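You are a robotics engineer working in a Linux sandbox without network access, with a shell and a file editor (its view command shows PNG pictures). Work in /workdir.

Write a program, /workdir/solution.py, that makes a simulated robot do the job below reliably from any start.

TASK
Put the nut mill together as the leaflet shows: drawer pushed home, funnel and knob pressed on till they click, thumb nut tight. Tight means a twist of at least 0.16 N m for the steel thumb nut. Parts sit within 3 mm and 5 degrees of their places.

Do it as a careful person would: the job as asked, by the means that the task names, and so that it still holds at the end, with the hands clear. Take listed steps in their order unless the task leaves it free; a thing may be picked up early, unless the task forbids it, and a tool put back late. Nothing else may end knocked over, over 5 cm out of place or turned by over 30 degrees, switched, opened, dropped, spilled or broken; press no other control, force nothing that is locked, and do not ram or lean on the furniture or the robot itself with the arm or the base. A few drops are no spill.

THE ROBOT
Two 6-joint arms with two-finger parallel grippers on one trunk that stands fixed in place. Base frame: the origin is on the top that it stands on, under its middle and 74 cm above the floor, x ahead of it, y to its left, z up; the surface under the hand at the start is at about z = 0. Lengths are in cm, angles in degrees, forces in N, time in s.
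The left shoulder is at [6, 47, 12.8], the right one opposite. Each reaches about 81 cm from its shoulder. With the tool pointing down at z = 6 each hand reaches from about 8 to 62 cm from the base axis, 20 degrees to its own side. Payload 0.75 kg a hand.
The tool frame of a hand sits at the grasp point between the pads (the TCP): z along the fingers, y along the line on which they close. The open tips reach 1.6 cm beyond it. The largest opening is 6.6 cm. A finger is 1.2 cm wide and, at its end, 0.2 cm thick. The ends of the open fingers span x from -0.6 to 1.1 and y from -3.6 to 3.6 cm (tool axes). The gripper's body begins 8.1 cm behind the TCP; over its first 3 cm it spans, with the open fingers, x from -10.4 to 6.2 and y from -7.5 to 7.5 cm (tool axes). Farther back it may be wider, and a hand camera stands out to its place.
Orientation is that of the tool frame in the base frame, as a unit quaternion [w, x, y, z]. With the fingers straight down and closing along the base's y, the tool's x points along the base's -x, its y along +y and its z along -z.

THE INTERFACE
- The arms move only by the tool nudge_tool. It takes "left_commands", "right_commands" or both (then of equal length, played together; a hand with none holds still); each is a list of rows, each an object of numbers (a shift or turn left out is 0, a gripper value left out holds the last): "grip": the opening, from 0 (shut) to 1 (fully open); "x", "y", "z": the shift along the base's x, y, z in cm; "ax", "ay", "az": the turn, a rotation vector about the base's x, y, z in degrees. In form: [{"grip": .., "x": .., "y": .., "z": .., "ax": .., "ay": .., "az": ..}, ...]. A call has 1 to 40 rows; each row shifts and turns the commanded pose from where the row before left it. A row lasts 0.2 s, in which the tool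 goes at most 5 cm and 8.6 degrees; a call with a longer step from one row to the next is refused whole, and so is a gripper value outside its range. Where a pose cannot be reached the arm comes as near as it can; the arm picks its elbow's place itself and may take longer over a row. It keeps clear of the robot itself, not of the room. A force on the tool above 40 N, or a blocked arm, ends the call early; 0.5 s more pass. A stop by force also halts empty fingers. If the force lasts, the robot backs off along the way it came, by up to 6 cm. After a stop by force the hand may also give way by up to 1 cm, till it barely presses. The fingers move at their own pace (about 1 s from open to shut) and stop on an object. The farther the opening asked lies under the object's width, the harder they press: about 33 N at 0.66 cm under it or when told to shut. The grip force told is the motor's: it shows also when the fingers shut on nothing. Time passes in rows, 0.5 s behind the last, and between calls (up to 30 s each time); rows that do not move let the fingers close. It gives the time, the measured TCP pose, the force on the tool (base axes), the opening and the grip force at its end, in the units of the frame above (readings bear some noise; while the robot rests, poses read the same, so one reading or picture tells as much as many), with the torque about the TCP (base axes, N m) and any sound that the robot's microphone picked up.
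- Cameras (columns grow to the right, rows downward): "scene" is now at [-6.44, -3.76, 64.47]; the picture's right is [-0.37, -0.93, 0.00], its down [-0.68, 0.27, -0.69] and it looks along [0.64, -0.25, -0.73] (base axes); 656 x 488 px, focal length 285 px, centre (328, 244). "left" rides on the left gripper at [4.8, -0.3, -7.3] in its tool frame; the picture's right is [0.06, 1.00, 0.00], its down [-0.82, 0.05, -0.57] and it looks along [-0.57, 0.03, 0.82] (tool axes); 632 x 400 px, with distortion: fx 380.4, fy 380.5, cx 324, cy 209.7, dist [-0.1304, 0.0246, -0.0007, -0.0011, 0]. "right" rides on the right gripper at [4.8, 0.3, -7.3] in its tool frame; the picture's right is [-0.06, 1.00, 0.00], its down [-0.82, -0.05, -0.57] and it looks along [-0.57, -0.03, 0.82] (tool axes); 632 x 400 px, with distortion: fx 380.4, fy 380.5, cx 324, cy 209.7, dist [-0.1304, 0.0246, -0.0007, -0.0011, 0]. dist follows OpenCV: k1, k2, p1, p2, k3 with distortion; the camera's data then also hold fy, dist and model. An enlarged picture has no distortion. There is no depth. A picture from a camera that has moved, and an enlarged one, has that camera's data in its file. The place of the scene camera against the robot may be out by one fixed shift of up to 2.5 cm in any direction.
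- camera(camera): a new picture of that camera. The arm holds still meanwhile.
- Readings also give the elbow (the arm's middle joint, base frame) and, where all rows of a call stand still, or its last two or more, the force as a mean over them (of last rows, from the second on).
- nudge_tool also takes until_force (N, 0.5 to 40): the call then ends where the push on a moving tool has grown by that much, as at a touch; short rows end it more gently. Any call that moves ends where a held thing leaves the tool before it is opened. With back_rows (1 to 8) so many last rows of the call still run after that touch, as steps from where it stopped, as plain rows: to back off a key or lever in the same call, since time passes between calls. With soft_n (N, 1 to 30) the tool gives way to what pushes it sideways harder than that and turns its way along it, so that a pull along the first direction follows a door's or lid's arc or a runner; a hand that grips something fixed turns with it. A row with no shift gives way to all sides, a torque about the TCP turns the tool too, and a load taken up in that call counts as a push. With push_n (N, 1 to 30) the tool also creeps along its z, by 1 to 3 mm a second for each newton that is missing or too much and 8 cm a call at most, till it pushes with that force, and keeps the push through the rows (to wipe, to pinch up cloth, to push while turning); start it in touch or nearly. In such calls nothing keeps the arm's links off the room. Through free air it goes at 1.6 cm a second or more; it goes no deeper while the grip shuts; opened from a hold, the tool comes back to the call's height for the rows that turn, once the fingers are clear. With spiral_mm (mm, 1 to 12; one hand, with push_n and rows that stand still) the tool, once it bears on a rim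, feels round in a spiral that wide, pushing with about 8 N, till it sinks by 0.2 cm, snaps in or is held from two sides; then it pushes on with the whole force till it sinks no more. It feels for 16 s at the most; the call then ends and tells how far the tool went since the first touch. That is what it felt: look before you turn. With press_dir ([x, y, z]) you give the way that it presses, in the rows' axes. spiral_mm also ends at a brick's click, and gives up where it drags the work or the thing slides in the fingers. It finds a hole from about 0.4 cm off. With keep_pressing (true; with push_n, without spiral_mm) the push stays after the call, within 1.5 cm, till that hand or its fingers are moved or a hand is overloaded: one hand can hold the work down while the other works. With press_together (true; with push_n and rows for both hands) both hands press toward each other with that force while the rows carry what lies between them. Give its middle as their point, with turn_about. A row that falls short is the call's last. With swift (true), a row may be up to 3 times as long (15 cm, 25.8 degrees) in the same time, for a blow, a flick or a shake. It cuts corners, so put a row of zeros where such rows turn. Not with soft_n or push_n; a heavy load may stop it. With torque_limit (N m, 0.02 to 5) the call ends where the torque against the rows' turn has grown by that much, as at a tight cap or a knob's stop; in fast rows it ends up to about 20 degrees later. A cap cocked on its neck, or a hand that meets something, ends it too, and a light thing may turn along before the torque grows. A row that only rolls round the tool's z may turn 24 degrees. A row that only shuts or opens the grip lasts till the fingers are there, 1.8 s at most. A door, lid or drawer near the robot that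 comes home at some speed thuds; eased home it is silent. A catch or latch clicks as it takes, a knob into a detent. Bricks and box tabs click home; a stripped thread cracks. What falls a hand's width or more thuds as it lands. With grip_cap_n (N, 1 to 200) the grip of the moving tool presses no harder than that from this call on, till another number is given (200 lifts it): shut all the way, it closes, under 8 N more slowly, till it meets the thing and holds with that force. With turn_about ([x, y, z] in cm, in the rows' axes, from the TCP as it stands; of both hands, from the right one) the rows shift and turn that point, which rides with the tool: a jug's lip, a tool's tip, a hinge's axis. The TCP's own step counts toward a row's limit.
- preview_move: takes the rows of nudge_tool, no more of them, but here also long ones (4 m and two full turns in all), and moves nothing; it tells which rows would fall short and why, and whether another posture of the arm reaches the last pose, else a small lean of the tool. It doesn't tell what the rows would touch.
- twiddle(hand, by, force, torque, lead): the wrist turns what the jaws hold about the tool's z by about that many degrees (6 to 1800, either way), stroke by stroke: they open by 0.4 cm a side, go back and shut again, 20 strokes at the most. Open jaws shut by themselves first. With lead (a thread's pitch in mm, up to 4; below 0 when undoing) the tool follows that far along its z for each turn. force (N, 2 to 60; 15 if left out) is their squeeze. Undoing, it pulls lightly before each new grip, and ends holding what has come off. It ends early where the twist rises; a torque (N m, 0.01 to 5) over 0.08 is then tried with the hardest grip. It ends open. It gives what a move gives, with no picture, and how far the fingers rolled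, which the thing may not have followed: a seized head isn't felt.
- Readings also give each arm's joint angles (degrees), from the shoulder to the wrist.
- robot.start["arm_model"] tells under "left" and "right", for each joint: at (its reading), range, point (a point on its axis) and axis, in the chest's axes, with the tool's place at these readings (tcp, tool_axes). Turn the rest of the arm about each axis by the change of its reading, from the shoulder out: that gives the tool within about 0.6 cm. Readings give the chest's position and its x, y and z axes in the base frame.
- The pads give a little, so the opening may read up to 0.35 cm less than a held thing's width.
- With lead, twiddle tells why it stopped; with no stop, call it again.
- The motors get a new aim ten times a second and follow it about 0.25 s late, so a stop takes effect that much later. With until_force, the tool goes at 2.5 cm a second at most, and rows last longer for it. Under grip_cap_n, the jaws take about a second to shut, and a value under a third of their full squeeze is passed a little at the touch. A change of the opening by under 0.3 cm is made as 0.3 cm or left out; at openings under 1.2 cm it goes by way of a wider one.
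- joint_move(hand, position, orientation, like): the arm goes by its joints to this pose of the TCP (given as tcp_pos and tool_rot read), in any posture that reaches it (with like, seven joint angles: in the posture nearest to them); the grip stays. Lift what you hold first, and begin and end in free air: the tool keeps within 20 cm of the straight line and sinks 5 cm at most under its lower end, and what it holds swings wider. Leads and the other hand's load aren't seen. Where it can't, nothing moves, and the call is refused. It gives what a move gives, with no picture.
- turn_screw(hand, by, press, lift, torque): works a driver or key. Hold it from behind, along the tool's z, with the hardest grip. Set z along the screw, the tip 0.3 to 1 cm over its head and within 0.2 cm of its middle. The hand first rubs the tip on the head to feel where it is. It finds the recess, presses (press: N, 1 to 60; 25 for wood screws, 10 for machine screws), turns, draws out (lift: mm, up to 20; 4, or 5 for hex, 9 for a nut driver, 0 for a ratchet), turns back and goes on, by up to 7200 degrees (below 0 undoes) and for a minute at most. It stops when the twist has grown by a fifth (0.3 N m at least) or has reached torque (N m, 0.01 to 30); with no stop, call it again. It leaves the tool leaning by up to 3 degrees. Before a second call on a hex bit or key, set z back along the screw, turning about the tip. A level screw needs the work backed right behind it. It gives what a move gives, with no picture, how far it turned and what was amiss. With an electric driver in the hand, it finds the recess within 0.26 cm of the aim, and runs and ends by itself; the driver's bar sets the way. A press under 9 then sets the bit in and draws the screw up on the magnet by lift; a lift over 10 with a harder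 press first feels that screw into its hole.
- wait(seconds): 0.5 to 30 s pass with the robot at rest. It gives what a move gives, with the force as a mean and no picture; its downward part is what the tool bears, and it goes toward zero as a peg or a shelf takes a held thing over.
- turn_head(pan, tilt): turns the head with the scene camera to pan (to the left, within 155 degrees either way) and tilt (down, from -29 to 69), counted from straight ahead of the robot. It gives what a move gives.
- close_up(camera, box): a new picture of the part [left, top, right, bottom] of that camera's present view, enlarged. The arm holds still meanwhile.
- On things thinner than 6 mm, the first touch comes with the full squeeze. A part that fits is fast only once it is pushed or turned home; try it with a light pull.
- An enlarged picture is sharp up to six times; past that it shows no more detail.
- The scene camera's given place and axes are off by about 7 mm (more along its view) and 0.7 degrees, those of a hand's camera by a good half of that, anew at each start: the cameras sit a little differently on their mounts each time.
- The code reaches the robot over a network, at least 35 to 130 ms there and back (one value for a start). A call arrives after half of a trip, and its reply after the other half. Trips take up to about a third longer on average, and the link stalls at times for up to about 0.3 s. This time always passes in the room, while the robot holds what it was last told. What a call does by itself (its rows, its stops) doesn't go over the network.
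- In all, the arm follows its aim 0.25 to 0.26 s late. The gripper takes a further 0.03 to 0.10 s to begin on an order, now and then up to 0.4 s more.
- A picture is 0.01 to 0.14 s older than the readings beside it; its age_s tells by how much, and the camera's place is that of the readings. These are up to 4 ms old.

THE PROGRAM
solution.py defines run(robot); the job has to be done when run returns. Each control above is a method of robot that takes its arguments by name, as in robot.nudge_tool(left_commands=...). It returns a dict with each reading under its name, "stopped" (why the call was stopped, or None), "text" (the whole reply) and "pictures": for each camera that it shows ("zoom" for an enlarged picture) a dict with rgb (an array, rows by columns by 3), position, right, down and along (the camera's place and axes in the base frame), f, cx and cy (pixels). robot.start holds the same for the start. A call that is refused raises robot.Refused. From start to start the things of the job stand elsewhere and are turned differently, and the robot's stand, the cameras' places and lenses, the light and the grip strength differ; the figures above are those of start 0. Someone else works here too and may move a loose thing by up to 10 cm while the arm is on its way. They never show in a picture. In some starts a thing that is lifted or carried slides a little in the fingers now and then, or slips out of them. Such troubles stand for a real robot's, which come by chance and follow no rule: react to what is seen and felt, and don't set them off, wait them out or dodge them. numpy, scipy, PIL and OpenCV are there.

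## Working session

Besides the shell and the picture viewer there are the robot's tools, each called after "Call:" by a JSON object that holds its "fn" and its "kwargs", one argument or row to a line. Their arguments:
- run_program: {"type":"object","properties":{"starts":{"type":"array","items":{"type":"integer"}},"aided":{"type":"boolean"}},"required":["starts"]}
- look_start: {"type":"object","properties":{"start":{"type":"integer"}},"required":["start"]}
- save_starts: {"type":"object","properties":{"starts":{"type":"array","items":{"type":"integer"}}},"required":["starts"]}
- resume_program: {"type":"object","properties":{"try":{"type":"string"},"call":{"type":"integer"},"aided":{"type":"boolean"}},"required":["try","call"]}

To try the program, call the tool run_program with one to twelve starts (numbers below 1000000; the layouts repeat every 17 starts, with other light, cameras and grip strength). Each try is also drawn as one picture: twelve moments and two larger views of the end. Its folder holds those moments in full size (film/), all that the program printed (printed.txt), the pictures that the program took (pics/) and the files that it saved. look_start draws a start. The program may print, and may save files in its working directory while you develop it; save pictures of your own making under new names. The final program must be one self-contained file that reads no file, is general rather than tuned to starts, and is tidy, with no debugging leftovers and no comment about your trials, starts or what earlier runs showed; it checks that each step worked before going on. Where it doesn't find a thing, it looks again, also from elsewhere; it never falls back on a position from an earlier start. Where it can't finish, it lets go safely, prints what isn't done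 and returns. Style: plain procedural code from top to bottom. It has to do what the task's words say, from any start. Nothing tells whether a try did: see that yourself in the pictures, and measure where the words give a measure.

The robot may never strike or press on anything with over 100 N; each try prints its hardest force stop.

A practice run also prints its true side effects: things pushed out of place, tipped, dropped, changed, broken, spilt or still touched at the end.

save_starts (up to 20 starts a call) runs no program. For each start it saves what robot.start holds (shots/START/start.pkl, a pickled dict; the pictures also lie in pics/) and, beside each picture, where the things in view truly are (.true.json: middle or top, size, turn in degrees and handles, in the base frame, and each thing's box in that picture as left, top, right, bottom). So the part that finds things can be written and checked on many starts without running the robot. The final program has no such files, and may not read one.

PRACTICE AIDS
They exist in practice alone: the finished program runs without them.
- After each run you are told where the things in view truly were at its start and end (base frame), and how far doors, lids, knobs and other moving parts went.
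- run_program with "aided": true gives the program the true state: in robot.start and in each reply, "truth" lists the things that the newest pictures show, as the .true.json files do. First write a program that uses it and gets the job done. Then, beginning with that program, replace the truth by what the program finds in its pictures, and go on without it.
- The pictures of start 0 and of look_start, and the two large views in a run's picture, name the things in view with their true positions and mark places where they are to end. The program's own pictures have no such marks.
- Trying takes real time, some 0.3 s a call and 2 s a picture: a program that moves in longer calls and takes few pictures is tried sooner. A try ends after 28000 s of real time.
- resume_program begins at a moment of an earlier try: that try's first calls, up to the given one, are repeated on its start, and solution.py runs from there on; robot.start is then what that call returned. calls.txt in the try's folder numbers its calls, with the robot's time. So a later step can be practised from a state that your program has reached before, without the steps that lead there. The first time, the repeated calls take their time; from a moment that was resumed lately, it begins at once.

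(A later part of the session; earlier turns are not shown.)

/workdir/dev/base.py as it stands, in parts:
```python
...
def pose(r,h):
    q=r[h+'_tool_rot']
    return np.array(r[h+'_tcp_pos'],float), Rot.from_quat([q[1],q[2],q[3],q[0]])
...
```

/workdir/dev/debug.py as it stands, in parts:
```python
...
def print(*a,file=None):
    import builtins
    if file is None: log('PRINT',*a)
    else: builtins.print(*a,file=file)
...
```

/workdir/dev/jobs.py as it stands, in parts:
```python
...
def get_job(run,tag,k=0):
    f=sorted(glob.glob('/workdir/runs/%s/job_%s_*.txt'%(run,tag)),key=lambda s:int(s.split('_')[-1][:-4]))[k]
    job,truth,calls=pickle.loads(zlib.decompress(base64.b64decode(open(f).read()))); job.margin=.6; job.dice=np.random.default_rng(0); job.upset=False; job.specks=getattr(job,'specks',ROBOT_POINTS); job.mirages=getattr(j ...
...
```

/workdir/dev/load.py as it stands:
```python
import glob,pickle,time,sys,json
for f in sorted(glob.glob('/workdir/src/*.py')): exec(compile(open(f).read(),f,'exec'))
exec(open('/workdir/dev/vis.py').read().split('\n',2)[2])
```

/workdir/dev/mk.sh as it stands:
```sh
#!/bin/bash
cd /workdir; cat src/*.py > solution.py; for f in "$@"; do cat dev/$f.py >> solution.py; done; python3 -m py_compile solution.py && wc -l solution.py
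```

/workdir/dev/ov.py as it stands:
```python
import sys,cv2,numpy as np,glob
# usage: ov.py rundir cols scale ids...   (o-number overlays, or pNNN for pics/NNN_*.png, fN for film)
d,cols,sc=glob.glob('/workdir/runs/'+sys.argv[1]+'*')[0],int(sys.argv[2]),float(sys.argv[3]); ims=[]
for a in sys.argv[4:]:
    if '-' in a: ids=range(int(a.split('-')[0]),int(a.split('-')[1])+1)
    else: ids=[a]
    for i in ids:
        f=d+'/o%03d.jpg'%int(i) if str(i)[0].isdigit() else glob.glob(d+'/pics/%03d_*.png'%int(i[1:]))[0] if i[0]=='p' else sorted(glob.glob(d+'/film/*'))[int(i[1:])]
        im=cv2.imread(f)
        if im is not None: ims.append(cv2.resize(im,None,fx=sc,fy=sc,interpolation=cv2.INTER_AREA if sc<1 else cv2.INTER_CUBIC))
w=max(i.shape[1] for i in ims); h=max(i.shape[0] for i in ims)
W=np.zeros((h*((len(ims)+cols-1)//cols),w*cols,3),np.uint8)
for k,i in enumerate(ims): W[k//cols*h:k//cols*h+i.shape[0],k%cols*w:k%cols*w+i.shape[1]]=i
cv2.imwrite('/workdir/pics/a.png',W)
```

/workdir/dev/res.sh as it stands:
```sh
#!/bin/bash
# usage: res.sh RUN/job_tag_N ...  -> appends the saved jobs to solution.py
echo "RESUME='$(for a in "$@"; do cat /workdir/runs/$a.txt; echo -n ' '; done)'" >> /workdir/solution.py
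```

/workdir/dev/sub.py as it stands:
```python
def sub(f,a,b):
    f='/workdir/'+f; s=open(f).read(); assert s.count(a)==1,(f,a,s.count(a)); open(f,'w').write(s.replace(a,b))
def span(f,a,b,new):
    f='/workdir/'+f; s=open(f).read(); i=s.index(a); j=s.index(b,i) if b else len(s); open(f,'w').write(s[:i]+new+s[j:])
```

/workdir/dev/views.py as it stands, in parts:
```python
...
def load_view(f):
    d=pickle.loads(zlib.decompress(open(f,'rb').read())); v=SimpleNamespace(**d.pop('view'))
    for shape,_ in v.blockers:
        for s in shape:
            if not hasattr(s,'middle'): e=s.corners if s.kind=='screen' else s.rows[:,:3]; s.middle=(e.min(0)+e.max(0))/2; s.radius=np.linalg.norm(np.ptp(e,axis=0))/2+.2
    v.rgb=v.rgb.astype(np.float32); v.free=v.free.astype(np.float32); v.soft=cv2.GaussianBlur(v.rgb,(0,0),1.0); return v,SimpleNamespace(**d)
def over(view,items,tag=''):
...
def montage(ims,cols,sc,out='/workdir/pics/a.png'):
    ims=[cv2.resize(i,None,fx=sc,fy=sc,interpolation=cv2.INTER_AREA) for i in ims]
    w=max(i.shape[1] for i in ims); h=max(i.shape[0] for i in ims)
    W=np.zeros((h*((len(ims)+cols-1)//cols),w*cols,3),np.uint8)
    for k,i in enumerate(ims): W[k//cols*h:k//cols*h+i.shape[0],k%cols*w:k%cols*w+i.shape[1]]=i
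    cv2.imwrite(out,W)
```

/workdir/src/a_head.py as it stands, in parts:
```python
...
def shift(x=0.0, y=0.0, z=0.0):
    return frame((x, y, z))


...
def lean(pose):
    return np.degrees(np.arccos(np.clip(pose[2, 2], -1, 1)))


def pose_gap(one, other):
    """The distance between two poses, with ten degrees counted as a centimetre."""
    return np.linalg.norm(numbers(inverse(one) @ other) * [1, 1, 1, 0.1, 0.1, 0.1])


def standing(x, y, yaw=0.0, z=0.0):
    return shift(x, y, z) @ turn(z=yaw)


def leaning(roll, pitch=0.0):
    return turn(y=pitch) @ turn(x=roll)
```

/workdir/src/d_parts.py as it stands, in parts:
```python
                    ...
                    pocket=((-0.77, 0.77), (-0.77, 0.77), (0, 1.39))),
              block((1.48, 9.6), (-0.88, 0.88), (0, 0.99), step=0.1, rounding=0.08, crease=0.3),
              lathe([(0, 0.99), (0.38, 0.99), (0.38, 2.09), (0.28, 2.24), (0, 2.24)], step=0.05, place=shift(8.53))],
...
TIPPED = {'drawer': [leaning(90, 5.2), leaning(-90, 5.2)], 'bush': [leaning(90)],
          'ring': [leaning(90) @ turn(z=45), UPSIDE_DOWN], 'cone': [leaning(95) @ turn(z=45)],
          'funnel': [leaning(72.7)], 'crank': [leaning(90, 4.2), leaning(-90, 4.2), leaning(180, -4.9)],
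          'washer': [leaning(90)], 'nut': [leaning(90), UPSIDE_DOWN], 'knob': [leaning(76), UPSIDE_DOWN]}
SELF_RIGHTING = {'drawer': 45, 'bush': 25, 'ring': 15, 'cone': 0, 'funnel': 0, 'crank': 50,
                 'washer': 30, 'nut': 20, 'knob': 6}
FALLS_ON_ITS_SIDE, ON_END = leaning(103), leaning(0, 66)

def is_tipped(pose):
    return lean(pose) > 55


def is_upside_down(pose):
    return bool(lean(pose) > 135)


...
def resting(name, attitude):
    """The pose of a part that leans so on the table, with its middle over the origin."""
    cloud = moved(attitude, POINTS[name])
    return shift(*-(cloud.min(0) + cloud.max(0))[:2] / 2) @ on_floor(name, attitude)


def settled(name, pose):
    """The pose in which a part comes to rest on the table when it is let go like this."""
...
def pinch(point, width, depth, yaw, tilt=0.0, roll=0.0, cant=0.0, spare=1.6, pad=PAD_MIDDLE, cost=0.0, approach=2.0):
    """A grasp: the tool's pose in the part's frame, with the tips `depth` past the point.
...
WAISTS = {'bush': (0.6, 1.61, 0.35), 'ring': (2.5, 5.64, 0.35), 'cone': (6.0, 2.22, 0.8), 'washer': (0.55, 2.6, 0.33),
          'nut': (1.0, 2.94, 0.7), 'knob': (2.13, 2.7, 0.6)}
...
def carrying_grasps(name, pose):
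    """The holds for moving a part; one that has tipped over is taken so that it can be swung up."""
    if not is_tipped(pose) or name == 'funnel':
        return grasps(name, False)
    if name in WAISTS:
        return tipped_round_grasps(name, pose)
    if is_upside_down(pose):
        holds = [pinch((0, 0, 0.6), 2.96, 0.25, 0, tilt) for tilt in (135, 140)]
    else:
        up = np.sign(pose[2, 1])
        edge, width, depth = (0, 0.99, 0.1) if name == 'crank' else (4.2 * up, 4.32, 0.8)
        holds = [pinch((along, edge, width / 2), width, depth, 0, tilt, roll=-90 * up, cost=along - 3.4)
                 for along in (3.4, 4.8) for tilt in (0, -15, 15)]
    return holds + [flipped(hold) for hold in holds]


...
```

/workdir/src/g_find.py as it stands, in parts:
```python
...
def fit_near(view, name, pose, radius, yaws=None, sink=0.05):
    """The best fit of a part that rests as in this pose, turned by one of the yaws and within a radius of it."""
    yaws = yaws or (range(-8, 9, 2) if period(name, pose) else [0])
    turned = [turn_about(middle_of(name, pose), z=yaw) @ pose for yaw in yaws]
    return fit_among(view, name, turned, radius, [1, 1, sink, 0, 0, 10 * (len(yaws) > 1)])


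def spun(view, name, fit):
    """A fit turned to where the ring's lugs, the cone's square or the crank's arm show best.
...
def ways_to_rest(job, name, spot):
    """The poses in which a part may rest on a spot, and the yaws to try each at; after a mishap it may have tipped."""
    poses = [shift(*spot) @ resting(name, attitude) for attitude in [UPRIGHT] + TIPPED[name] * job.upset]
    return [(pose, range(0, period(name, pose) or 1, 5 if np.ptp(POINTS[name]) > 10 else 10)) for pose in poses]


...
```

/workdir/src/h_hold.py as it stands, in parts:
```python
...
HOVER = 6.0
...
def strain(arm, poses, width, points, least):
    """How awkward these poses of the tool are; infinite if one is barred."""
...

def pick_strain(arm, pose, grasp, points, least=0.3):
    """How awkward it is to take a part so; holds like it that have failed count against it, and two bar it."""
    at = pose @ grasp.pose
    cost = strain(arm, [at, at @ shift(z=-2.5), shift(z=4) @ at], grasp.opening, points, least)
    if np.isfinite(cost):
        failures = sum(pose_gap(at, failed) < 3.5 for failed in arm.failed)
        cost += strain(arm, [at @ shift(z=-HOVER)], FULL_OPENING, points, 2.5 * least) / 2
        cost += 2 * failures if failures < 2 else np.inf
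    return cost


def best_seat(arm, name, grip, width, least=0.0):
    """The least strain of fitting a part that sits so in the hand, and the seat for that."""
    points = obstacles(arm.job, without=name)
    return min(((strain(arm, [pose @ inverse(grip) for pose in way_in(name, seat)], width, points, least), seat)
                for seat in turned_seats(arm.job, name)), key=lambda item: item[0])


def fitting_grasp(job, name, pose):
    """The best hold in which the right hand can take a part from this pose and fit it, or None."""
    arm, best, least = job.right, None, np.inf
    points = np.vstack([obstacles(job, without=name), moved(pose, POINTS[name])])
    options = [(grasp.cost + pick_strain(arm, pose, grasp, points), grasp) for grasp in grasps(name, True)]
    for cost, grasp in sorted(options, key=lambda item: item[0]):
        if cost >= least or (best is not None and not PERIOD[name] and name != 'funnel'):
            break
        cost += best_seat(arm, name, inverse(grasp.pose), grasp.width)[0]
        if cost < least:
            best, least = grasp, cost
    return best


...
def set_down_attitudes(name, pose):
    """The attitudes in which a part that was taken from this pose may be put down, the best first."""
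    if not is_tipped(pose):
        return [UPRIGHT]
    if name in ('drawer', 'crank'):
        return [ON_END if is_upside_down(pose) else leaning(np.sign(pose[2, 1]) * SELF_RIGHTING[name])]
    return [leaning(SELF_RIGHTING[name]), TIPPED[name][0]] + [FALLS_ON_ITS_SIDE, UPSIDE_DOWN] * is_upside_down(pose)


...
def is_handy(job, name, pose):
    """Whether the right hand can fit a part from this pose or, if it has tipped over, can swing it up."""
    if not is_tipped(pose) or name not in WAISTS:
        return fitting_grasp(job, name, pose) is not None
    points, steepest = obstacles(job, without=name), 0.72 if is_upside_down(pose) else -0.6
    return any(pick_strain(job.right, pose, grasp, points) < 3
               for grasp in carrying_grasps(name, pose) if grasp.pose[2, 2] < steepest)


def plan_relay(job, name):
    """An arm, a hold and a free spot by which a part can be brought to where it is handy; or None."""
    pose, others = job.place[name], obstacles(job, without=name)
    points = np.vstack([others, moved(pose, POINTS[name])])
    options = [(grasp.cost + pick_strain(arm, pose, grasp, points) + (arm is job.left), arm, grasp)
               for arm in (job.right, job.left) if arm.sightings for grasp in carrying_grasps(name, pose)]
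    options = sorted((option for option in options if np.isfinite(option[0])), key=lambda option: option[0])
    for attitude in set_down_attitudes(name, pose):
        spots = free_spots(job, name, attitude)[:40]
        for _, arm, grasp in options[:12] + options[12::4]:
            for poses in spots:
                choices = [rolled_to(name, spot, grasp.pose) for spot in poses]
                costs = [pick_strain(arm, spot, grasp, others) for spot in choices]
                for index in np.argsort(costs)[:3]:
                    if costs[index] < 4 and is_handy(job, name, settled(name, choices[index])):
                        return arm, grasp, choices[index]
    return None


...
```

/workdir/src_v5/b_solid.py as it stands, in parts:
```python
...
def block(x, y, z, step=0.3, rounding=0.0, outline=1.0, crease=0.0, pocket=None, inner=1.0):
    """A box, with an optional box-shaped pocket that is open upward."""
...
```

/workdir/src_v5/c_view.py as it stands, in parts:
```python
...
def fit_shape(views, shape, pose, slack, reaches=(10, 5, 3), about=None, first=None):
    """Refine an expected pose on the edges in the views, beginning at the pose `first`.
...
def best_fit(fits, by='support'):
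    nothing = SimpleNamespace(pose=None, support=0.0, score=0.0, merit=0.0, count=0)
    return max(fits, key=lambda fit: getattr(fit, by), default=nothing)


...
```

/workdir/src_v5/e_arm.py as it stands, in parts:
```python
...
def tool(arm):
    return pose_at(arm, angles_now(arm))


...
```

```bash
cd /workdir; export OMP_NUM_THREADS=1 OPENBLAS_NUM_THREADS=1; python3 - <<'E'
exec(open('dev/sub.py').read())
span('src/h_hold.py','def pick_strain','def best_seat','''def pick_strain(arm, pose, grasp, points, least=0.3):
    """How awkward it is to take a part so."""
    at = pose @ grasp.pose
    cost = strain(arm, [at, at @ shift(z=-2.5), shift(z=4) @ at], grasp.opening, points, least)
    if np.isinf(cost):
        return cost
    return cost + strain(arm, [at @ shift(z=-HOVER)], FULL_OPENING, points, 2.5 * least) / 2


def hold_cost(arm, pose, grasp, points):
    """All that speaks against a hold; if one like it has failed, that counts, and two such bar it."""
    failures = sum(pose_gap(pose @ grasp.pose, failed) < 3.5 for failed in arm.failed)
    return grasp.cost + 2 * failures + pick_strain(arm, pose, grasp, points) if failures < 2 else np.inf


''')
sub('src/h_hold.py',"(grasp.cost + pick_strain(arm, pose, grasp, points), grasp) for","(hold_cost(arm, pose, grasp, points), grasp) for")
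sub('src/h_hold.py',"(grasp.cost + pick_strain(arm, pose, grasp, points) + (arm is job.left)","(hold_cost(arm, pose, grasp, points) + (arm is job.left)")
E
cat > dev/t32.py <<'E'
exec(open('/workdir/dev/jobs.py').read())
def chain(job,name):
    t=time.time(); out=[]
    for k in range(4):
        if fitting_grasp(job,name,job.place[name]): out.append('fit'); break
        for job.margin in MARGINS:
            r=plan_relay(job,name)
            if r: break
        m=job.margin; job.margin=.6
        if r is None: out.append('none'); break
        out.append('%s m%.1f c%.1f->%.0f@%s'%(r[0].hand,m,r[1].cost,lean(r[2]),r[2][:2,3].round())); job.place[name]=settled(name,r[2])
    print(name,out,'%.0fs'%(time.time()-t),flush=True)
if __name__=='__main__':
  job=get_job('046_start76','knob',1); job.place['knob']=job.place.get('knob',get_job('046_start76','drawer',2).place['knob']); chain(job,'knob')
  job=get_job('046_start76','drawer',2); chain(job,'knob')
  for k in (1,2,3,4,5):
    job=get_job('046_start75','knob',k); chain(job,'knob')
  for run,tag,name,angs in (('046_start73','crank','crank',(2,)),('046_start81','drawer','drawer',(0,1))):
   for ang in angs:
    for x,y,yaw in ((30,-38,127),(15,-6,0),(34,-4,0),(22,-30,200)):
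        job=get_job(run,tag,0); job.upset=True; job.place[name]=standing(x,y,yaw)@resting(name,TIPPED[name][ang]); chain(job,name)
E
python3 dev/t32.py
```

```text
knob ['right m0.6 c6.0->76@[  8. -13.]', 'right m0.6 c0.2->6@[  9. -12.]', 'fit'] 1s
knob ['right m0.6 c6.0->76@[ 16. -28.]', 'right m0.6 c0.2->6@[ 30. -27.]', 'fit'] 2s
knob ['right m0.6 c0.2->6@[12. -9.]', 'fit'] 1s
knob ['right m0.6 c0.2->6@[12. -9.]', 'fit'] 1s
knob ['right m0.6 c0.2->6@[12. -9.]', 'fit'] 1s
knob ['right m0.6 c0.2->6@[12. -9.]', 'fit'] 1s
knob ['right m0.6 c6.0->76@[10. -9.]', 'right m0.6 c0.2->6@[12. -9.]', 'fit'] 2s
crank ['none'] 1s
crank ['none'] 2s
crank ['none'] 0s
crank ['none'] 0s
drawer ['right m0.6 c0.0->45@[16. 10.]', 'fit'] 0s
drawer ['right m0.6 c0.0->45@[16. 10.]', 'fit'] 0s
drawer ['right m0.6 c0.0->45@[16. 10.]', 'fit'] 0s
drawer ['right m0.6 c1.0->45@[16. 10.]', 'fit'] 0s
drawer ['right m0.6 c0.0->45@[11. 10.]', 'fit'] 0s
drawer ['right m0.6 c0.0->45@[10.  9.]', 'fit'] 0s
drawer ['right m0.6 c0.0->45@[10.  9.]', 'fit'] 0s
drawer ['right m0.6 c1.0->45@[11. 10.]', 'fit'] 0s
```

```bash
cd /workdir; export OMP_NUM_THREADS=1 OPENBLAS_NUM_THREADS=1; sed -i 's/for tilt in (135, 140)\]/for tilt in (-135, -140)]/' src/d_parts.py; cat > dev/t35.py <<'E'
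s=open('/workdir/dev/t32.py').read(); exec(s[:s.index("if __name__")])
for x,y,yaw in ((30,-38,127),(15,-6,0),(38.8,-40.8,0),(22,-30,200),(38.8,-40.8,90),(38.8,-40.8,180),(38.8,-40.8,270),(25,-40,0)):
        name='crank'; job=get_job('046_start73','crank',0); job.upset=True; job.place[name]=standing(x,y,yaw)@resting(name,TIPPED[name][2]); chain(job,name)
        print([why(job.right,job.place[name]@g.pose,g.opening,job) for g in carrying_grasps(name,job.place[name])])
E
python3 dev/t35.py | cut -c1-250
```

```text
crank ['none'] 0s
['wall/table', 'wall/table', 'wall/table', 'wall/table']
crank ['none'] 0s
['wall/table', 'wall/table', 'wall/table', {'clutter': -1.41, 'crank': 0.81}]
crank ['none'] 0s
['range [  26.   -2.  164. -143.   35.  -13.] el -45', 'range [  24.   -5.  161. -136.   25.  -22.] el -46', 'range [  26.   -3.  163. -142.   33.  166.] el -45', 'range [  24.   -6.  160. -134.   23.  155.] el -46']
crank ['none'] 0s
['wall/table', 'wall/table', 'range [  34.   31.  102.   11.   95. -168.] el -35', 'range [  35.   28.  105.   10.   91. -168.] el -36']
crank ['none'] 0s
['range [-24.  24. 118.  48.  71.  38.] el -54', 'range [-22.  21. 119.  45.  67.  41.] el -53', 'range [ -23.   23.  118.   48.   71. -142.] el -54', 'range [ -21.   20.  119.   45.   68. -138.] el -53']
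crank ['none'] 0s
['wall/table', 'wall/table', 'range [   7.   49.   67.    5.  113. -172.] el -44', 'range [   7.   45.   72.    5.  107. -172.] el -44']
crank ['none'] 0s
['wall/table', 'wall/table', 'wall/table', {'mill': -2.02, 'crank': 0.81, 'drawer': -1.06, 'cone': -0.3, 'funnel': -2.27}]
crank ['none'] 0s
['range [101. -12. 177. -68.  54. -17.] el -47', 'range [ 91. -22. 176. -66.  51. -33.] el -53', 'range [ 98. -15. 177. -68.  54. 159.] el -49', 'range [ 88. -25. 176. -66.  50. 143.] el -54']
```

```bash
cd /workdir; export OMP_NUM_THREADS=1 OPENBLAS_NUM_THREADS=1; python3 - <<'E'
exec(open('dev/sub.py').read())
sub('src/d_parts.py',"holds = [pinch((0, 0, 0.6), 2.96, 0.25, 0, tilt) for tilt in (-135, -140)]","""holds = [pinch((0, 0, 0.7), 2.96, 0.2, 0, -145)]
        holds += [pinch((4, 0, 0.5), 1.76, 0.5, 0, tilt, spare=1.1) for tilt in (-165, 180, 165)]""")
sub('src/d_parts.py',"leaning(0, 66)","leaning(0, 73)")
sub('src/h_hold.py',"""    if name in ('drawer', 'crank'):
        return [ON_END if is_upside_down(pose) else leaning(np.sign(pose[2, 1]) * SELF_RIGHTING[name])]
""","""    if name == 'crank' and is_upside_down(pose):
        return [ON_END, TIPPED[name][2]]
    if name in ('drawer', 'crank'):
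        return [leaning(np.sign(pose[2, 1]) * SELF_RIGHTING[name])]
""")
sub('src/h_hold.py',"if not is_tipped(pose) or name not in WAISTS:\n        return fitting_grasp","if not is_tipped(pose):\n        return fitting_grasp")
sub('src/h_hold.py',"0.72 if is_upside_down","0.83 if is_upside_down")
E
sed -i '$d' dev/t35.py; python3 dev/t35.py | cut -c1-250
```

```text
crank ['right m0.6 c11.0->175@[  8. -11.]', 'right m0.6 c9.7->73@[ 10. -14.]', 'fit'] 1s
crank ['right m0.6 c11.0->175@[  8. -19.]', 'right m0.6 c9.7->73@[ 10. -14.]', 'fit'] 2s
crank ['right m0.6 c11.0->175@[  8. -19.]', 'right m0.6 c9.7->73@[ 10. -14.]', 'fit'] 1s
crank ['right m0.6 c12.0->175@[  8. -11.]', 'right m0.6 c9.7->73@[ 10. -14.]', 'fit'] 1s
crank ['right m0.6 c11.0->175@[  8. -19.]', 'right m0.6 c9.7->73@[ 10. -14.]', 'fit'] 1s
crank ['right m0.6 c11.0->175@[  8. -11.]', 'right m0.6 c9.7->73@[ 10. -14.]', 'fit'] 1s
crank ['right m0.6 c11.0->175@[  8. -11.]', 'right m0.6 c9.7->73@[ 10. -14.]', 'fit'] 1s
crank ['right m0.6 c11.0->175@[  8. -19.]', 'right m0.6 c9.7->73@[ 10. -14.]', 'fit'] 1s
```

```bash
cd /workdir; dev/mk.sh debug hooks; dev/res.sh 046_start73/job_crank_598 046_start75/job_knob_854 046_start76/job_knob_754 046_start81/job_drawer_181; grep -n "RESUME" dev/*.py | cut -c1-250
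```

```text
2558 solution.py
dev/debug.py:66:    js=[pickle.loads(zlib.decompress(base64.b64decode(r))) for r in RESUME.split()]
dev/debug.py:68:RESUME=None
dev/e7.py:9:    if RESUME: job=load_job(robot); right=job.right
dev/hooks.py:63:    if not RESUME: return _assemble(job)
dev/hooks.py:70:def make_arm(job,hand): return None if RESUME else _make_arm(job,hand)
```

Call:
{"fn": "resume_program", "kwargs": {
  "try": "046_start73",
  "call": 598,
  "aided": true
}}

```text
start 73: the program ran to its end; ended at 1403 s after 271 calls; force stops 3, the hardest at 42 N; side effects: none; picture: runs/047_start73/film.png
truly, at the start (base frame, cm): red mill body middle [30.8, -16.1, 9.2], turned -88.0 degrees; wooden mill drawer middle [35.7, 0.6, 2.3], turned -94.0 degrees; toothed ring middle [22.4, 12.0, 1.5], turned 11.0 degrees; brass bush middle [46.0, -0.1, 0.5], turned -173.0 degrees; grinding cone middle [35.4, 11.2, 4.3], turned 16.0 degrees; iron crank middle [34.3, -51.3, 1.1], turned 162.0 degrees; black washer middle [9.6, -25.9, 0.4], turned 43.0 degrees; cream feed funnel middle [38.9, -39.9, 3.2], turned 99.0 degrees; wooden crank knob middle [25.6, -35.6, 1.6], turned -14.0 degrees; steel thumb nut middle [24.9, -28.0, 0.8], turned 144.0 degrees; long sleeve middle [46.0, 46.5, 5.6], turned 90.0 degrees; steel spout middle [38.7, 42.7, 2.0], turned 90.0 degrees; hopper middle [44.5, 33.0, 3.9], turned 90.0 degrees; peg board middle [46.0, 55.5, 1.5], turned -90.0 degrees; long sleeve middle [46.0, 64.5, 5.6], turned 90.0 degrees; green portion slide middle [29.5, 35.3, 1.6], turned 0.0 degrees
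truly, at the end (base frame, cm): red mill body middle [30.8, -16.1, 9.2], turned -88.0 degrees; wooden mill drawer middle [32.8, -16.0, 3.7], turned -88.0 degrees; toothed ring middle [34.7, -16.0, 9.0], turned 92.0 degrees; grinding cone middle [34.7, -16.0, 12.0], turned 1.0 degrees; iron crank middle [34.8, -20.1, 15.0], turned -89.0 degrees; black washer middle [34.7, -16.1, 16.8], turned 22.0 degrees; cream feed funnel middle [34.7, -16.0, 10.7], turned 121.0 degrees; wooden crank knob middle [34.9, -24.8, 17.4], turned -6.0 degrees; steel thumb nut middle [34.7, -16.0, 18.0], turned 104.0 degrees; long sleeve middle [46.0, 46.5, 5.6], turned 90.0 degrees; steel spout middle [38.7, 42.7, 2.0], turned 90.0 degrees; filler base middle [27.5, 55.5, 8.7], turned -90.0 degrees; green portion slide middle [29.5, 35.3, 1.6], turned 0.0 degrees; hopper middle [44.5, 33.0, 3.9], turned 90.0 degrees; long sleeve middle [46.0, 64.5, 5.6], turned 90.0 degrees; peg board middle [46.0, 55.5, 1.5], turned -90.0 degrees
```

```bash
cd /workdir; head -24 runs/047_start73/log.txt | cut -c1-200; sed -n 55,75p dev/hooks.py | cut -c1-220; sed -n 60,70p dev/debug.py | cut -c1-250
```

```text
[598] ===== crank t 981.0 528
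[604] spot right 601 cpu 10 ['crank 0.50@602(53,-6)', 'crank 0.70@604(42,-39)'] missing [] o 1
[604] OFF crank 0.80 0.39 0.70 0.00 0.00 2.86
[606] clutter 2925 o 2
[606] take right crank cost 0.0 [ 12.  15. 113.  -0.  51. -25.]
[608] fit_near crank 0.85 321 -0.82 -0.47 0.31 -2.38 o 3
[611]  settle True 1 0.04 0.04 -0.00
[613]  advance True 2 -0.05 -0.02 -0.26 F 0.20 0.70 3.20 
[613]  settle True 0 -0.05 -0.02 -0.06
[616] grip crank w 2.94 0.79 334 0.02 0.00 -0.00 -0.15 5.90 -0.44 o 4
[618] grip crank w 2.94 0.7 337 0.00 0.01 -0.01 -0.12 0.03 0.02 o 5
[619] mill right True 0.97 283 -0.03 -0.09 0.08 o 6
[620]   g 0.09 0.22 0.24 z 20.22 F 7 6 2 w 2.94
[621]   g 0.05 0.04 -0.09 z 19.13 F 8 6 2 w 2.94
[622]   g -0.03 -0.05 -0.10 z 18.03 F 3 3 3 w 2.94
[623]   g -0.07 -0.06 0.07 z 17.77 F 2 2 2 w 2.94
[623]  advance True 3 -0.07 -0.06 0.02 F 2.40 1.70 2.50 part z 17.58
[624]   g -0.03 -0.04 0.00 z 17.52 F -0 -0 1 w 2.94
[625]   g 0.08 0.06 -0.15 z 17.12 F 6 6 2 w 2.94
[626]   g 0.05 -0.03 0.00 z 16.87 F 6 6 1 w 2.94
[626]  advance True 3 0.05 -0.03 -0.03 F 5.50 5.80 1.10 part z 16.68
[626]  settle True 0 0.05 -0.03 0.02
[627]   g 0.01 -0.04 -0.06 z 16.61 F 6 5 2 w 2.94
[628]   g -0.04 0.00 -0.12 z 16.29 F 3 2 2 w 2.94
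    log('SEAT',name,r if r is None else round(r,2),'sup',round(f.support,2),f2(numbers(inverse(job.mill@SEATS[name])@p)),'true',rel(name),'o',overlay(v,[(SHAPES[name],p)],name))
wrap_fn('look_at_mill',_lm)
DBG.t0=_time.time()
def _m0(job,name): dump_job(job,name); log('=====',name,'t',job.reply['time'],round(_time.time()-DBG.t0))
wrap_fn('mount',None,_m0)
wrap_fn('calibrate_arm',lambda r,arm,count:log('cal',arm.hand,len(arm.sightings),f2(arm.unknowns)))
_assemble=assemble
def assemble(job):
    if not RESUME: return _assemble(job)
    global get_ready,mount
    old=load_job(job.robot); vars(job).update(vars(old)); job.left.job=job.right.job=job; job.reply={**job.reply,**job.robot.start}
    get_ready=lambda job:None; m=mount
    mount=lambda job,name: None if name in job.fitted else m(job,name)
    _assemble(job)
_make_arm=make_arm
def make_arm(job,hand): return None if RESUME else _make_arm(job,hand)

def _sp(f,job,view,name,patch):
    DBG.sp.append('%s %.2f'%(name,f.support)); 
    if view.id not in DBG.saved: DBG.saved.add(view.id); save_view(view,name='',kind='spot',patch=patch,place=dict(job.place),mill=job.mill)
    if f.support>.5: DBG.sp[-1]+='@%d(%.0f,%.0f)'%(view.id,*f.pose[:2,3])
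    j.overview=strip(job.overview)
    for h in ('left','right'):
        a=copy.copy(getattr(job,h)); a.job=j; a.lens=strip(a.lens); setattr(j,h,a)
    open('job_%s_%d.txt'%(tag,DBG.calls),'w').write(base64.b64encode(zlib.compress(pickle.dumps((j,DBG.truth,DBG.calls)))).decode())
def load_job(robot):
    import zlib,base64
    js=[pickle.loads(zlib.decompress(base64.b64decode(r))) for r in RESUME.split()]
    job,DBG.truth,DBG.calls=min(js,key=lambda j:abs(j[0].reply['time']-robot.start['time'])); job.robot=robot; job.dice=np.random.default_rng(0); return job
RESUME=None
```

```bash
cd /workdir; export OMP_NUM_THREADS=1 OPENBLAS_NUM_THREADS=1; ls runs/047_start73/v* | head; cat dev/views.py | cut -c1-200; python3 dev/ov.py 047_start73 3 0.8 1 3 4
```

```text
runs/047_start73/v0601.pkz
runs/047_start73/v0602.pkz
runs/047_start73/v0603.pkz
runs/047_start73/v0604.pkz
runs/047_start73/v0606.pkz
runs/047_start73/v0608.pkz
runs/047_start73/v0616.pkz
runs/047_start73/v0618.pkz
runs/047_start73/v0638.pkz
runs/047_start73/v0641.pkz
exec(open('/workdir/dev/load.py').read())
import zlib
np.set_printoptions(precision=2, suppress=True, linewidth=220)
def load_view(f):
    d=pickle.loads(zlib.decompress(open(f,'rb').read())); v=SimpleNamespace(**d.pop('view'))
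    for shape,_ in v.blockers:
        for s in shape:
            if not hasattr(s,'middle'): e=s.corners if s.kind=='screen' else s.rows[:,:3]; s.middle=(e.min(0)+e.max(0))/2; s.radius=np.linalg.norm(np.ptp(e,axis=0))/2+.2
    v.rgb=v.rgb.astype(np.float32); v.free=v.free.astype(np.float32); v.soft=cv2.GaussianBlur(v.rgb,(0,0),1.0); return v,SimpleNamespace(**d)
def over(view,items,tag=''):
    im=np.clip(255*(view.rgb/255)**.75,0,255).astype(np.uint8)
    for shape,pose in items:
        e=visible_edges(view,shape,pose,gap=4)
        if len(e.point)<1: continue
        find_edges(e,3); m,t=misfit(e,e.spots,1.0)
        for u,mm,tt in zip(e.spots,m,t):
            x,y=np.round(u).astype(int); im[y:y+2,x:x+2]=(0,255,0) if abs(mm)<1.5 and tt>.02 else (255,0,255)
    cv2.putText(im,tag,(3,16),0,.55,(255,255,0),1); return im[...,::-1].copy()
def montage(ims,cols,sc,out='/workdir/pics/a.png'):
    ims=[cv2.resize(i,None,fx=sc,fy=sc,interpolation=cv2.INTER_AREA) for i in ims]
    w=max(i.shape[1] for i in ims); h=max(i.shape[0] for i in ims)
    W=np.zeros((h*((len(ims)+cols-1)//cols),w*cols,3),np.uint8)
    for k,i in enumerate(ims): W[k//cols*h:k//cols*h+i.shape[0],k%cols*w:k%cols*w+i.shape[1]]=i
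    cv2.imwrite(out,W)
```

View /workdir/pics/a.png

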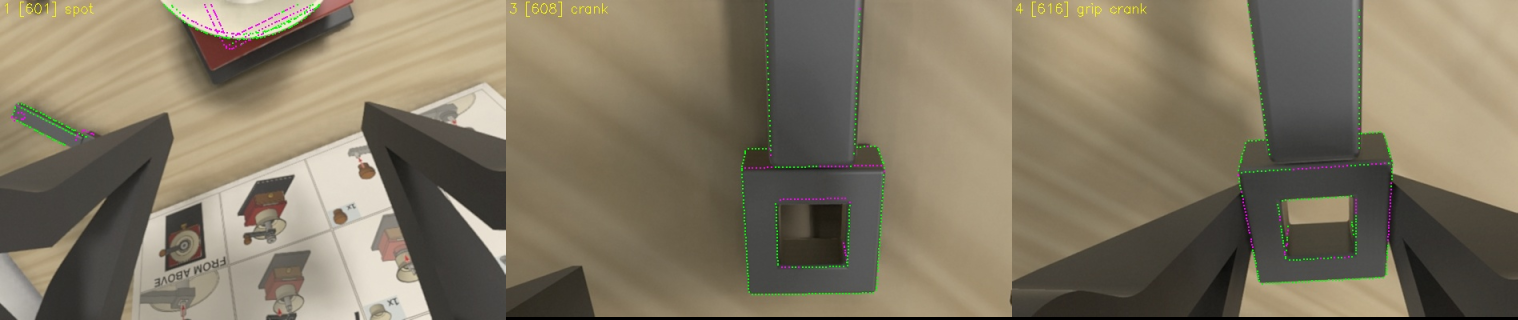

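```bash
cd /workdir; export OMP_NUM_THREADS=1 OPENBLAS_NUM_THREADS=1; sed -n '/^def fit_shape/,/^def slide_search/p' src/c_view.py; grep -n "def best_fit" -A6 src/*.py | head -12; cat > dev/t36.py <<'E'
exec(open('/workdir/dev/jobs.py').read())
import re,os
def test(f):
    v,d=load_view(f)
    job=SimpleNamespace(upset=True,place=d.place,mill=d.mill)
    name='crank'; patch=d.patch
    height, eye, middle = POINTS[name][:, 2].mean(), v.pose[:3, 3], patch.mean(0)
    radius = np.linalg.norm(patch - middle, axis=1).max() + 1.0 + height
    spot=middle + (eye - middle) * [1, 1, 0] * height / eye[2]
    out=[]; ims=[]
    for k in (0,3):
        pose,yaws=ways_to_rest(job,name,spot)[k]
        fit=fit_near(v,name,pose,radius,yaws)
        fit=spun(v,name,best_fit([fit, fit_near(v, name, fit.pose, 1.0, sink=0.15)], by='merit'))
        s=SimpleNamespace(**{**vars(v),'blockers':v.blockers+[(SHAPES[name][:2],fit.pose)]})
        pin=fit_shape([s],SHAPES[name][2:],fit.pose,[.05,.05,.05,0,0,0],(3,))
        out.append('sup %.2f merit %3.0f pin %.2f/%d'%(fit.support,fit.merit,pin.support,pin.count)); ims.append(over(v,[(SHAPES[name],fit.pose)]))
    print(f[14:],*out,sep=' | ',flush=True); return ims
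ims=test('/workdir/runs/047_start73/v0604.pkz')
montage(ims,2,1)
n=0
for d in sorted(glob.glob('/workdir/runs/04[016]_start*')):
    for m in re.findall(r"crank (0\.[789]\d)@(\d+)",open(d+'/log.txt').read())[:2]:
        f=d+'/v%04d.pkz'%int(m[1])
        if os.path.exists(f) and n<24: n+=1; test(f)
E
python3 dev/t36.py
```

```text
def fit_shape(views, shape, pose, slack, reaches=(10, 5, 3), about=None, first=None):
    """Refine an expected pose on the edges in the views, beginning at the pose `first`.

    slack is the doubt along and about the axes of the frame `about` (else the shape's own).
    The result's support is the share of the shape's edges that the pictures bear out. Its score
    also weighs how clearly they show, and its merit how many they are.
    """
    slack, free, probe = np.asarray(slack, float), np.flatnonzero(slack), 1e-3
    about = pose if about is None else about
    local = inverse(about) @ pose
    result = SimpleNamespace(pose=pose if first is None else first, support=0.0, score=0.0, merit=0.0, count=0)
    state = numbers(inverse(about) @ result.pose @ inverse(local))
    prior = np.diag(slack[free] ** -2.0)
    for reach in reaches:
        sets = [visible_edges(view, shape, result.pose) for view in views]
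        sets = [edges for edges in sets if len(edges.point) > 5]
        if not sets:
            break
        for edges in sets:
            find_edges(edges, reach)
        weight = np.concatenate([edges.weight for edges in sets])
        normal = np.concatenate([edges.normal for edges in sets])
        for spread in np.geomspace(reach / 2, max(reach / 5, 0.8), 4):
            poses = [about @ motion(state + nudge) @ local for nudge in [0, *(probe * np.eye(6)[free])]]
            spots = [[pixels(edges.view, moved(each, edges.point)) for edges in sets] for each in poses]
            miss, trust = np.hstack([misfit(edges, at, spread) for edges, at in zip(sets, spots[0])])
            slope = np.stack([dot(np.vstack(at) - np.vstack(spots[0]), normal) / probe for at in spots[1:]], 1)
            pull = slope.T * trust * weight / (4 * spread ** 2)
            result.know = pull @ slope + prior
            state[free] -= np.linalg.solve(result.know, pull @ miss + prior @ state[free])
        result.pose, result.count = about @ motion(state) @ local, len(weight)
        result.support = np.sum(weight * (np.abs(miss) < 1.5) * (trust > 0.02)) / weight.sum()
        trust = np.concatenate([misfit(edges, at, 1.5)[1] for edges, at in zip(sets, spots[0])])
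        result.score, result.merit = weight @ trust / weight.sum(), weight @ (trust - 0.2)
    return result


def best_fit(fits, by='support'):
    nothing = SimpleNamespace(pose=None, support=0.0, score=0.0, merit=0.0, count=0)
    return max(fits, key=lambda fit: getattr(fit, by), default=nothing)


def edge_field(view, shrink):
    """Per pixel of a reduced picture, the direction of the colour step as a doubled angle."""
    small = cv2.resize(view.rgb, None, fx=1 / shrink, fy=1 / shrink, interpolation=cv2.INTER_AREA)
    small = cv2.GaussianBlur(small, (0, 0), 0.8)
    gx, gy = (cv2.Sobel(small, cv2.CV_32F, *order, scale=0.25) for order in ((1, 0), (0, 1)))
    field = np.dstack([dot(gx, gx) - dot(gy, gy), 2 * dot(gx, gy)])
    power = dot(gx, gx) + dot(gy, gy)
    field /= (power + (6 + 0.1 * small.mean(2)) ** 2)[..., None]
    field *= cv2.resize(view.free, field.shape[1::-1])[..., None]
    return cv2.GaussianBlur(field, (0, 0), 1.0)


def slide_search(view, shape, poses, radius, shrink=2, keep=3):
src/c_view.py:113:def best_fit(fits, by='support'):
src/c_view.py-114-    nothing = SimpleNamespace(pose=None, support=0.0, score=0.0, merit=0.0, count=0)
src/c_view.py-115-    return max(fits, key=lambda fit: getattr(fit, by), default=nothing)
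src/c_view.py-116-
src/c_view.py-117-
src/c_view.py-118-def edge_field(view, shrink):
src/c_view.py-119-    """Per pixel of a reduced picture, the direction of the colour step as a doubled angle."""
047_start73/v0604.pkz | sup 0.70 merit  59 pin 0.14/44 | sup 0.63 merit  68 pin 0.67/6
040_start48/v0045.pkz | sup 0.94 merit 172 pin 0.56/39 | sup 0.74 merit  87 pin 0.00/0
040_start49/v0043.pkz | sup 0.81 merit 113 pin 0.66/35 | sup 0.64 merit  52 pin 0.29/7
040_start50/v0043.pkz | sup 0.95 merit 176 pin 0.72/40 | sup 0.96 merit 150 pin 0.00/0
040_start51/v0045.pkz | sup 0.87 merit 126 pin 0.70/37 | sup 0.79 merit  85 pin 0.00/0
040_start51/v0451.pkz | sup 0.92 merit 154 pin 0.80/35 | sup 0.80 merit  97 pin 0.00/0
040_start52/v0072.pkz | sup 0.71 merit  69 pin 0.88/24 | sup 0.48 merit  27 pin 0.00/0
040_start53/v0042.pkz | sup 0.94 merit 160 pin 0.74/35 | sup 0.70 merit  73 pin 0.00/0
040_start54/v0045.pkz | sup 0.93 merit 144 pin 0.62/34 | sup 0.72 merit  71 pin 0.00/0
040_start55/v0042.pkz | sup 0.78 merit 107 pin 0.50/26 | sup 0.56 merit  41 pin 0.33/9
040_start55/v0045.pkz | sup 0.80 merit  98 pin 0.56/25 | sup 0.57 merit  41 pin 0.00/0
040_start56/v0043.pkz | sup 0.75 merit 113 pin 0.78/37 | sup 0.55 merit  38 pin 0.67/12
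040_start57/v0043.pkz | sup 0.95 merit 133 pin 0.77/35 | sup 0.63 merit  52 pin 0.00/0
040_start58/v0042.pkz | sup 0.78 merit 137 pin 0.90/39 | sup 0.47 merit  34 pin 0.08/13
040_start59/v0043.pkz | sup 0.76 merit 128 pin 0.57/35 | sup 0.62 merit  56 pin 0.71/7
040_start59/v0043.pkz | sup 0.76 merit 128 pin 0.57/35 | sup 0.62 merit  56 pin 0.71/7
041_start60/v0044.pkz | sup 0.95 merit 123 pin 0.75/36 | sup 0.68 merit  65 pin 0.00/0
041_start60/v0546.pkz | sup 0.93 merit 120 pin 0.75/32 | sup 0.65 merit  59 pin 0.00/0
041_start61/v0045.pkz | sup 0.90 merit  91 pin 0.85/27 | sup 0.59 merit  46 pin 0.43/7
041_start61/v0045.pkz | sup 0.90 merit  91 pin 0.85/27 | sup 0.59 merit  46 pin 0.43/7
041_start62/v0044.pkz | sup 0.78 merit 136 pin 0.62/39 | sup 0.59 merit  52 pin 0.50/8
041_start63/v0043.pkz | sup 0.64 merit  69 pin 0.20/30 | sup 0.52 merit  30 pin 0.40/15
041_start64/v0044.pkz | sup 0.94 merit 163 pin 0.73/45 | sup 0.81 merit  96 pin 0.44/9
041_start64/v0655.pkz | sup 0.47 merit   8 pin 0.71/14 | sup 0.45 merit   8 pin 0.31/13
041_start65/v0045.pkz | sup 0.95 merit 186 pin 0.73/45 | sup 0.69 merit  87 pin 0.00/0
```

View /workdir/pics/a.png

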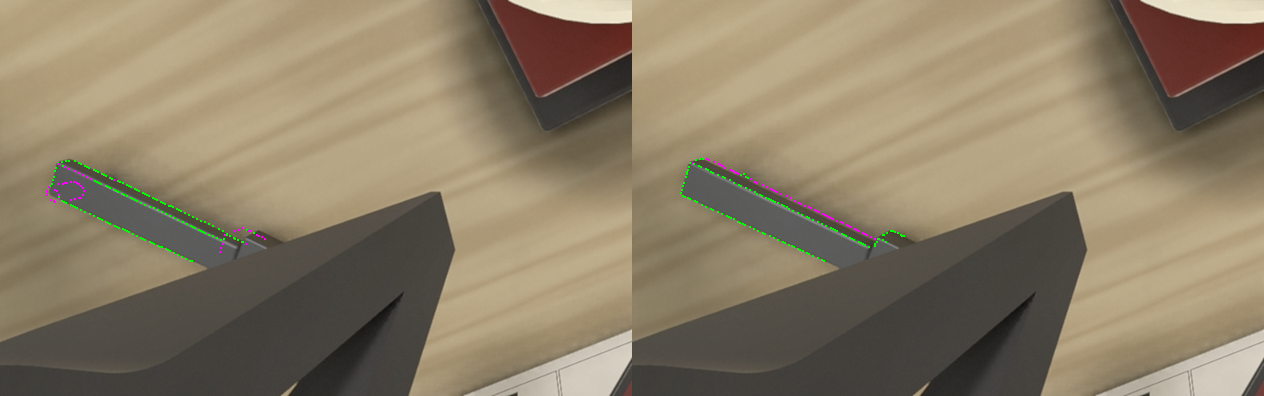

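```bash
cd /workdir; export OMP_NUM_THREADS=1 OPENBLAS_NUM_THREADS=1; grep -h "grip crank w" runs/04[1-6]*/log.txt | awk '{print $5}' | cut -c1-3 | sort | uniq -c | tr '\n' ';'; cat > dev/t37.py <<'E'
exec(open('/workdir/dev/jobs.py').read())
import re,os
def shape(lo,hi): return [SHAPES['crank'][0],block((1.48, 9.6), (-0.88, 0.88), (lo, hi), step=0.1, rounding=0.08, crease=0.3),SHAPES['crank'][2]]
S=[shape(*x) for x in ((0,.99),(.1,.99),(.2,.99),(.3,.99),(.4,.99),(.2,1.1))]
from collections import defaultdict
R=defaultdict(list)
for d in sorted(glob.glob('/workdir/runs/040_start*')):
    for kind,pat in (('hand',r"\[(\d+)\] grip crank"),('near',r"\[(\d+)\] fit_near crank"),('scene',r"\[(\d+)\] crank scene"),('right',r"\[(\d+)\] crank right")):
        for m in re.findall(pat,open(d+'/log.txt').read())[:1]:
            f=d+'/v%04d.pkz'%int(m)
            if os.path.exists(f):
                v,x=load_view(f); p=getattr(x,'pose',None)
                if p is None: print(kind,list(vars(x))); continue
                R[kind].append([fit_shape([v],s,p,[.1,.1,.1,1,1,1],(6,4,3)).merit for s in S])
for k,r in R.items(): print(k,len(r),np.mean(r,0))
E
python3 dev/t37.py | sort | uniq -c
```

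```text
      2 0.8;      6 1.7;     49 2.9;     12 hand ['name', 'grip', 'kind', 'w', 'truth']
      1 near 12 [70.87 70.37 70.42 70.48 70.91 67.75]
      1 scene 10 [-10.81 -10.65 -10.32 -10.24 -10.27 -10.52]
```

```bash
cd /workdir; export OMP_NUM_THREADS=1 OPENBLAS_NUM_THREADS=1; grep -h "grip crank w 0" runs/04[1-6]*/log.txt | cut -c1-100; cat > dev/t37.py <<'E'
exec(open('/workdir/dev/jobs.py').read())
import re,os
def shape(lo,hi): return [SHAPES['crank'][0],block((1.48, 9.6), (-0.88, 0.88), (lo, hi), step=0.1, rounding=0.08, crease=0.3),SHAPES['crank'][2]]
S=[shape(*x) for x in ((0,.99),(.1,.99),(.2,.99),(.3,.99),(.4,.99),(.2,1.1),(.3,1.1))]
R=defaultdict(list)
def spotfit(f,k):
    v,d=load_view(f); job=SimpleNamespace(upset=True,place=d.place,mill=d.mill); name='crank'; patch=d.patch
    height, eye, middle = POINTS[name][:, 2].mean(), v.pose[:3, 3], patch.mean(0)
    radius = np.linalg.norm(patch - middle, axis=1).max() + 1.0 + height
    pose,yaws=ways_to_rest(job,name,middle + (eye - middle) * [1, 1, 0] * height / eye[2])[k]
    return v,fit_near(v,name,pose,radius,yaws)
v,fit=spotfit('/workdir/runs/047_start73/v0604.pkz',3)
R['inv'].append([fit_shape([v],s,fit.pose,[.2,.2,.2,1,1,1],(6,4,3)).merit for s in S])
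for d in sorted(glob.glob('/workdir/runs/040_start*')):
    L=open(d+'/log.txt').read()
    for m in re.findall(r"crank (0\.[789]\d)@(\d+)",L)[:1]:
        v,fit=spotfit(d+'/v%04d.pkz'%int(m[1]),0)
        R['spot'].append([fit_shape([v],s,fit.pose,[.2,.2,.2,1,1,1],(6,4,3)).merit for s in S])
    for m in re.findall(r"\[(\d+)\] grip crank",L)[1:2]:
        v,x=load_view(d+'/v%04d.pkz'%int(m))
        R['grip'].append([fit_shape([v],s,v.tool@x.grip,[.2,.2,.2,1,2,1],(8,6,4,3)).merit for s in S])
    for m in re.findall(r"\[(\d+)\] SEAT crank",L)[:1]:
        v,x=load_view(d+'/v%04d.pkz'%int(m)) if os.path.exists(d+'/v%04d.pkz'%int(m)) else (None,None)
        if v is not None: print(list(vars(x)))
for k,r in R.items(): print(k,len(r),np.mean(r,0))
E
python3 dev/t37.py | sort | uniq -c
```

```text
[610] grip crank w 0.84 0.84 183 0.08 -0.03 0.24 0.12 6.56 -0.23 o 4
[613] grip crank w 0.84 0.84 187 0.02 -0.00 -0.02 0.03 0.07 0.10 o 5
     11 ['name', 'pose', 'kind', 'mill', 'place', 'truth']
      1 grip 12 [119.31 119.71 119.05 118.6  117.71 112.33 112.48]
      1 inv 1 [ 68.93  81.25 109.15  98.22  64.23  77.99 107.6 ]
      1 spot 12 [131.22 146.75 150.52 137.67 120.76 134.37 133.87]
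```

```bash
cd /workdir; export OMP_NUM_THREADS=1 OPENBLAS_NUM_THREADS=1; python3 - <<'E'
exec(open('dev/sub.py').read())
sub('src/d_parts.py',"(-0.88, 0.88), (0, 0.99), step=0.1","(-0.88, 0.88), (0.2, 0.99), step=0.1")
sub('src/d_parts.py',"""        edge, width, depth = (0, 0.99, 0.1) if name == 'crank' else (4.2 * up, 4.32, 0.8)
        holds = [pinch((along, edge, width / 2), width""","""        edge, height, width, depth = (0, 0.6, 0.8, 0.1) if name == 'crank' else (4.2 * up, 2.16, 4.32, 0.8)
        holds = [pinch((along, edge, height), width""")
sub('src/d_parts.py',"pinch((4, 0, 0.5), 1.76, 0.5, 0","pinch((4, 0, 0.6), 1.76, 0.5, 0")
E
python3 dev/t36.py | head -12; dev/mk.sh debug hooks; dev/res.sh 046_start73/job_crank_598 046_start75/job_knob_854 046_start76/job_knob_754 046_start81/job_drawer_181
```

```text
047_start73/v0604.pkz | sup 0.69 merit  79 pin 0.07/46 | sup 0.95 merit 110 pin 0.67/6
040_start48/v0045.pkz | sup 0.91 merit 185 pin 0.47/38 | sup 0.85 merit 115 pin 0.00/0
040_start49/v0043.pkz | sup 0.93 merit 147 pin 0.58/33 | sup 0.71 merit  69 pin 0.43/7
040_start50/v0043.pkz | sup 0.96 merit 188 pin 0.72/40 | sup 0.96 merit 141 pin 0.00/0
040_start51/v0045.pkz | sup 0.89 merit 134 pin 0.70/37 | sup 0.80 merit  92 pin 0.00/0
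040_start51/v0451.pkz | sup 0.93 merit 155 pin 0.78/36 | sup 0.81 merit 104 pin 0.00/0
040_start52/v0072.pkz | sup 0.72 merit  69 pin 0.83/24 | sup 0.48 merit  25 pin 0.00/0
040_start53/v0042.pkz | sup 0.94 merit 167 pin 0.73/37 | sup 0.85 merit  96 pin 0.00/0
040_start54/v0045.pkz | sup 0.94 merit 159 pin 0.71/34 | sup 0.84 merit  92 pin 0.00/0
040_start55/v0042.pkz | sup 0.88 merit 127 pin 0.52/25 | sup 0.61 merit  59 pin 0.56/9
040_start55/v0045.pkz | sup 0.88 merit 112 pin 0.56/25 | sup 0.61 merit  49 pin 0.67/6
040_start56/v0043.pkz | sup 0.90 merit 133 pin 0.69/39 | sup 0.64 merit  56 pin 0.55/11
2558 solution.pyTraceback (most recent call last):
  File "/workdir/dev/t36.py", line 25, in <module>
    if os.path.exists(f) and n<24: n+=1; test(f)
                                         ~~~~^^^
  File "/workdir/dev/t36.py", line 18, in test
    print(f[14:],*out,sep=' | ',flush=True); return ims
    ~~~~~^^^^^^^^^^^^^^^^^^^^^^^^^^^^^^^^^^
BrokenPipeError: [Errno 32] Broken pipe
Exception ignored on flushing sys.stdout:
BrokenPipeError: [Errno 32] Broken pipe
```

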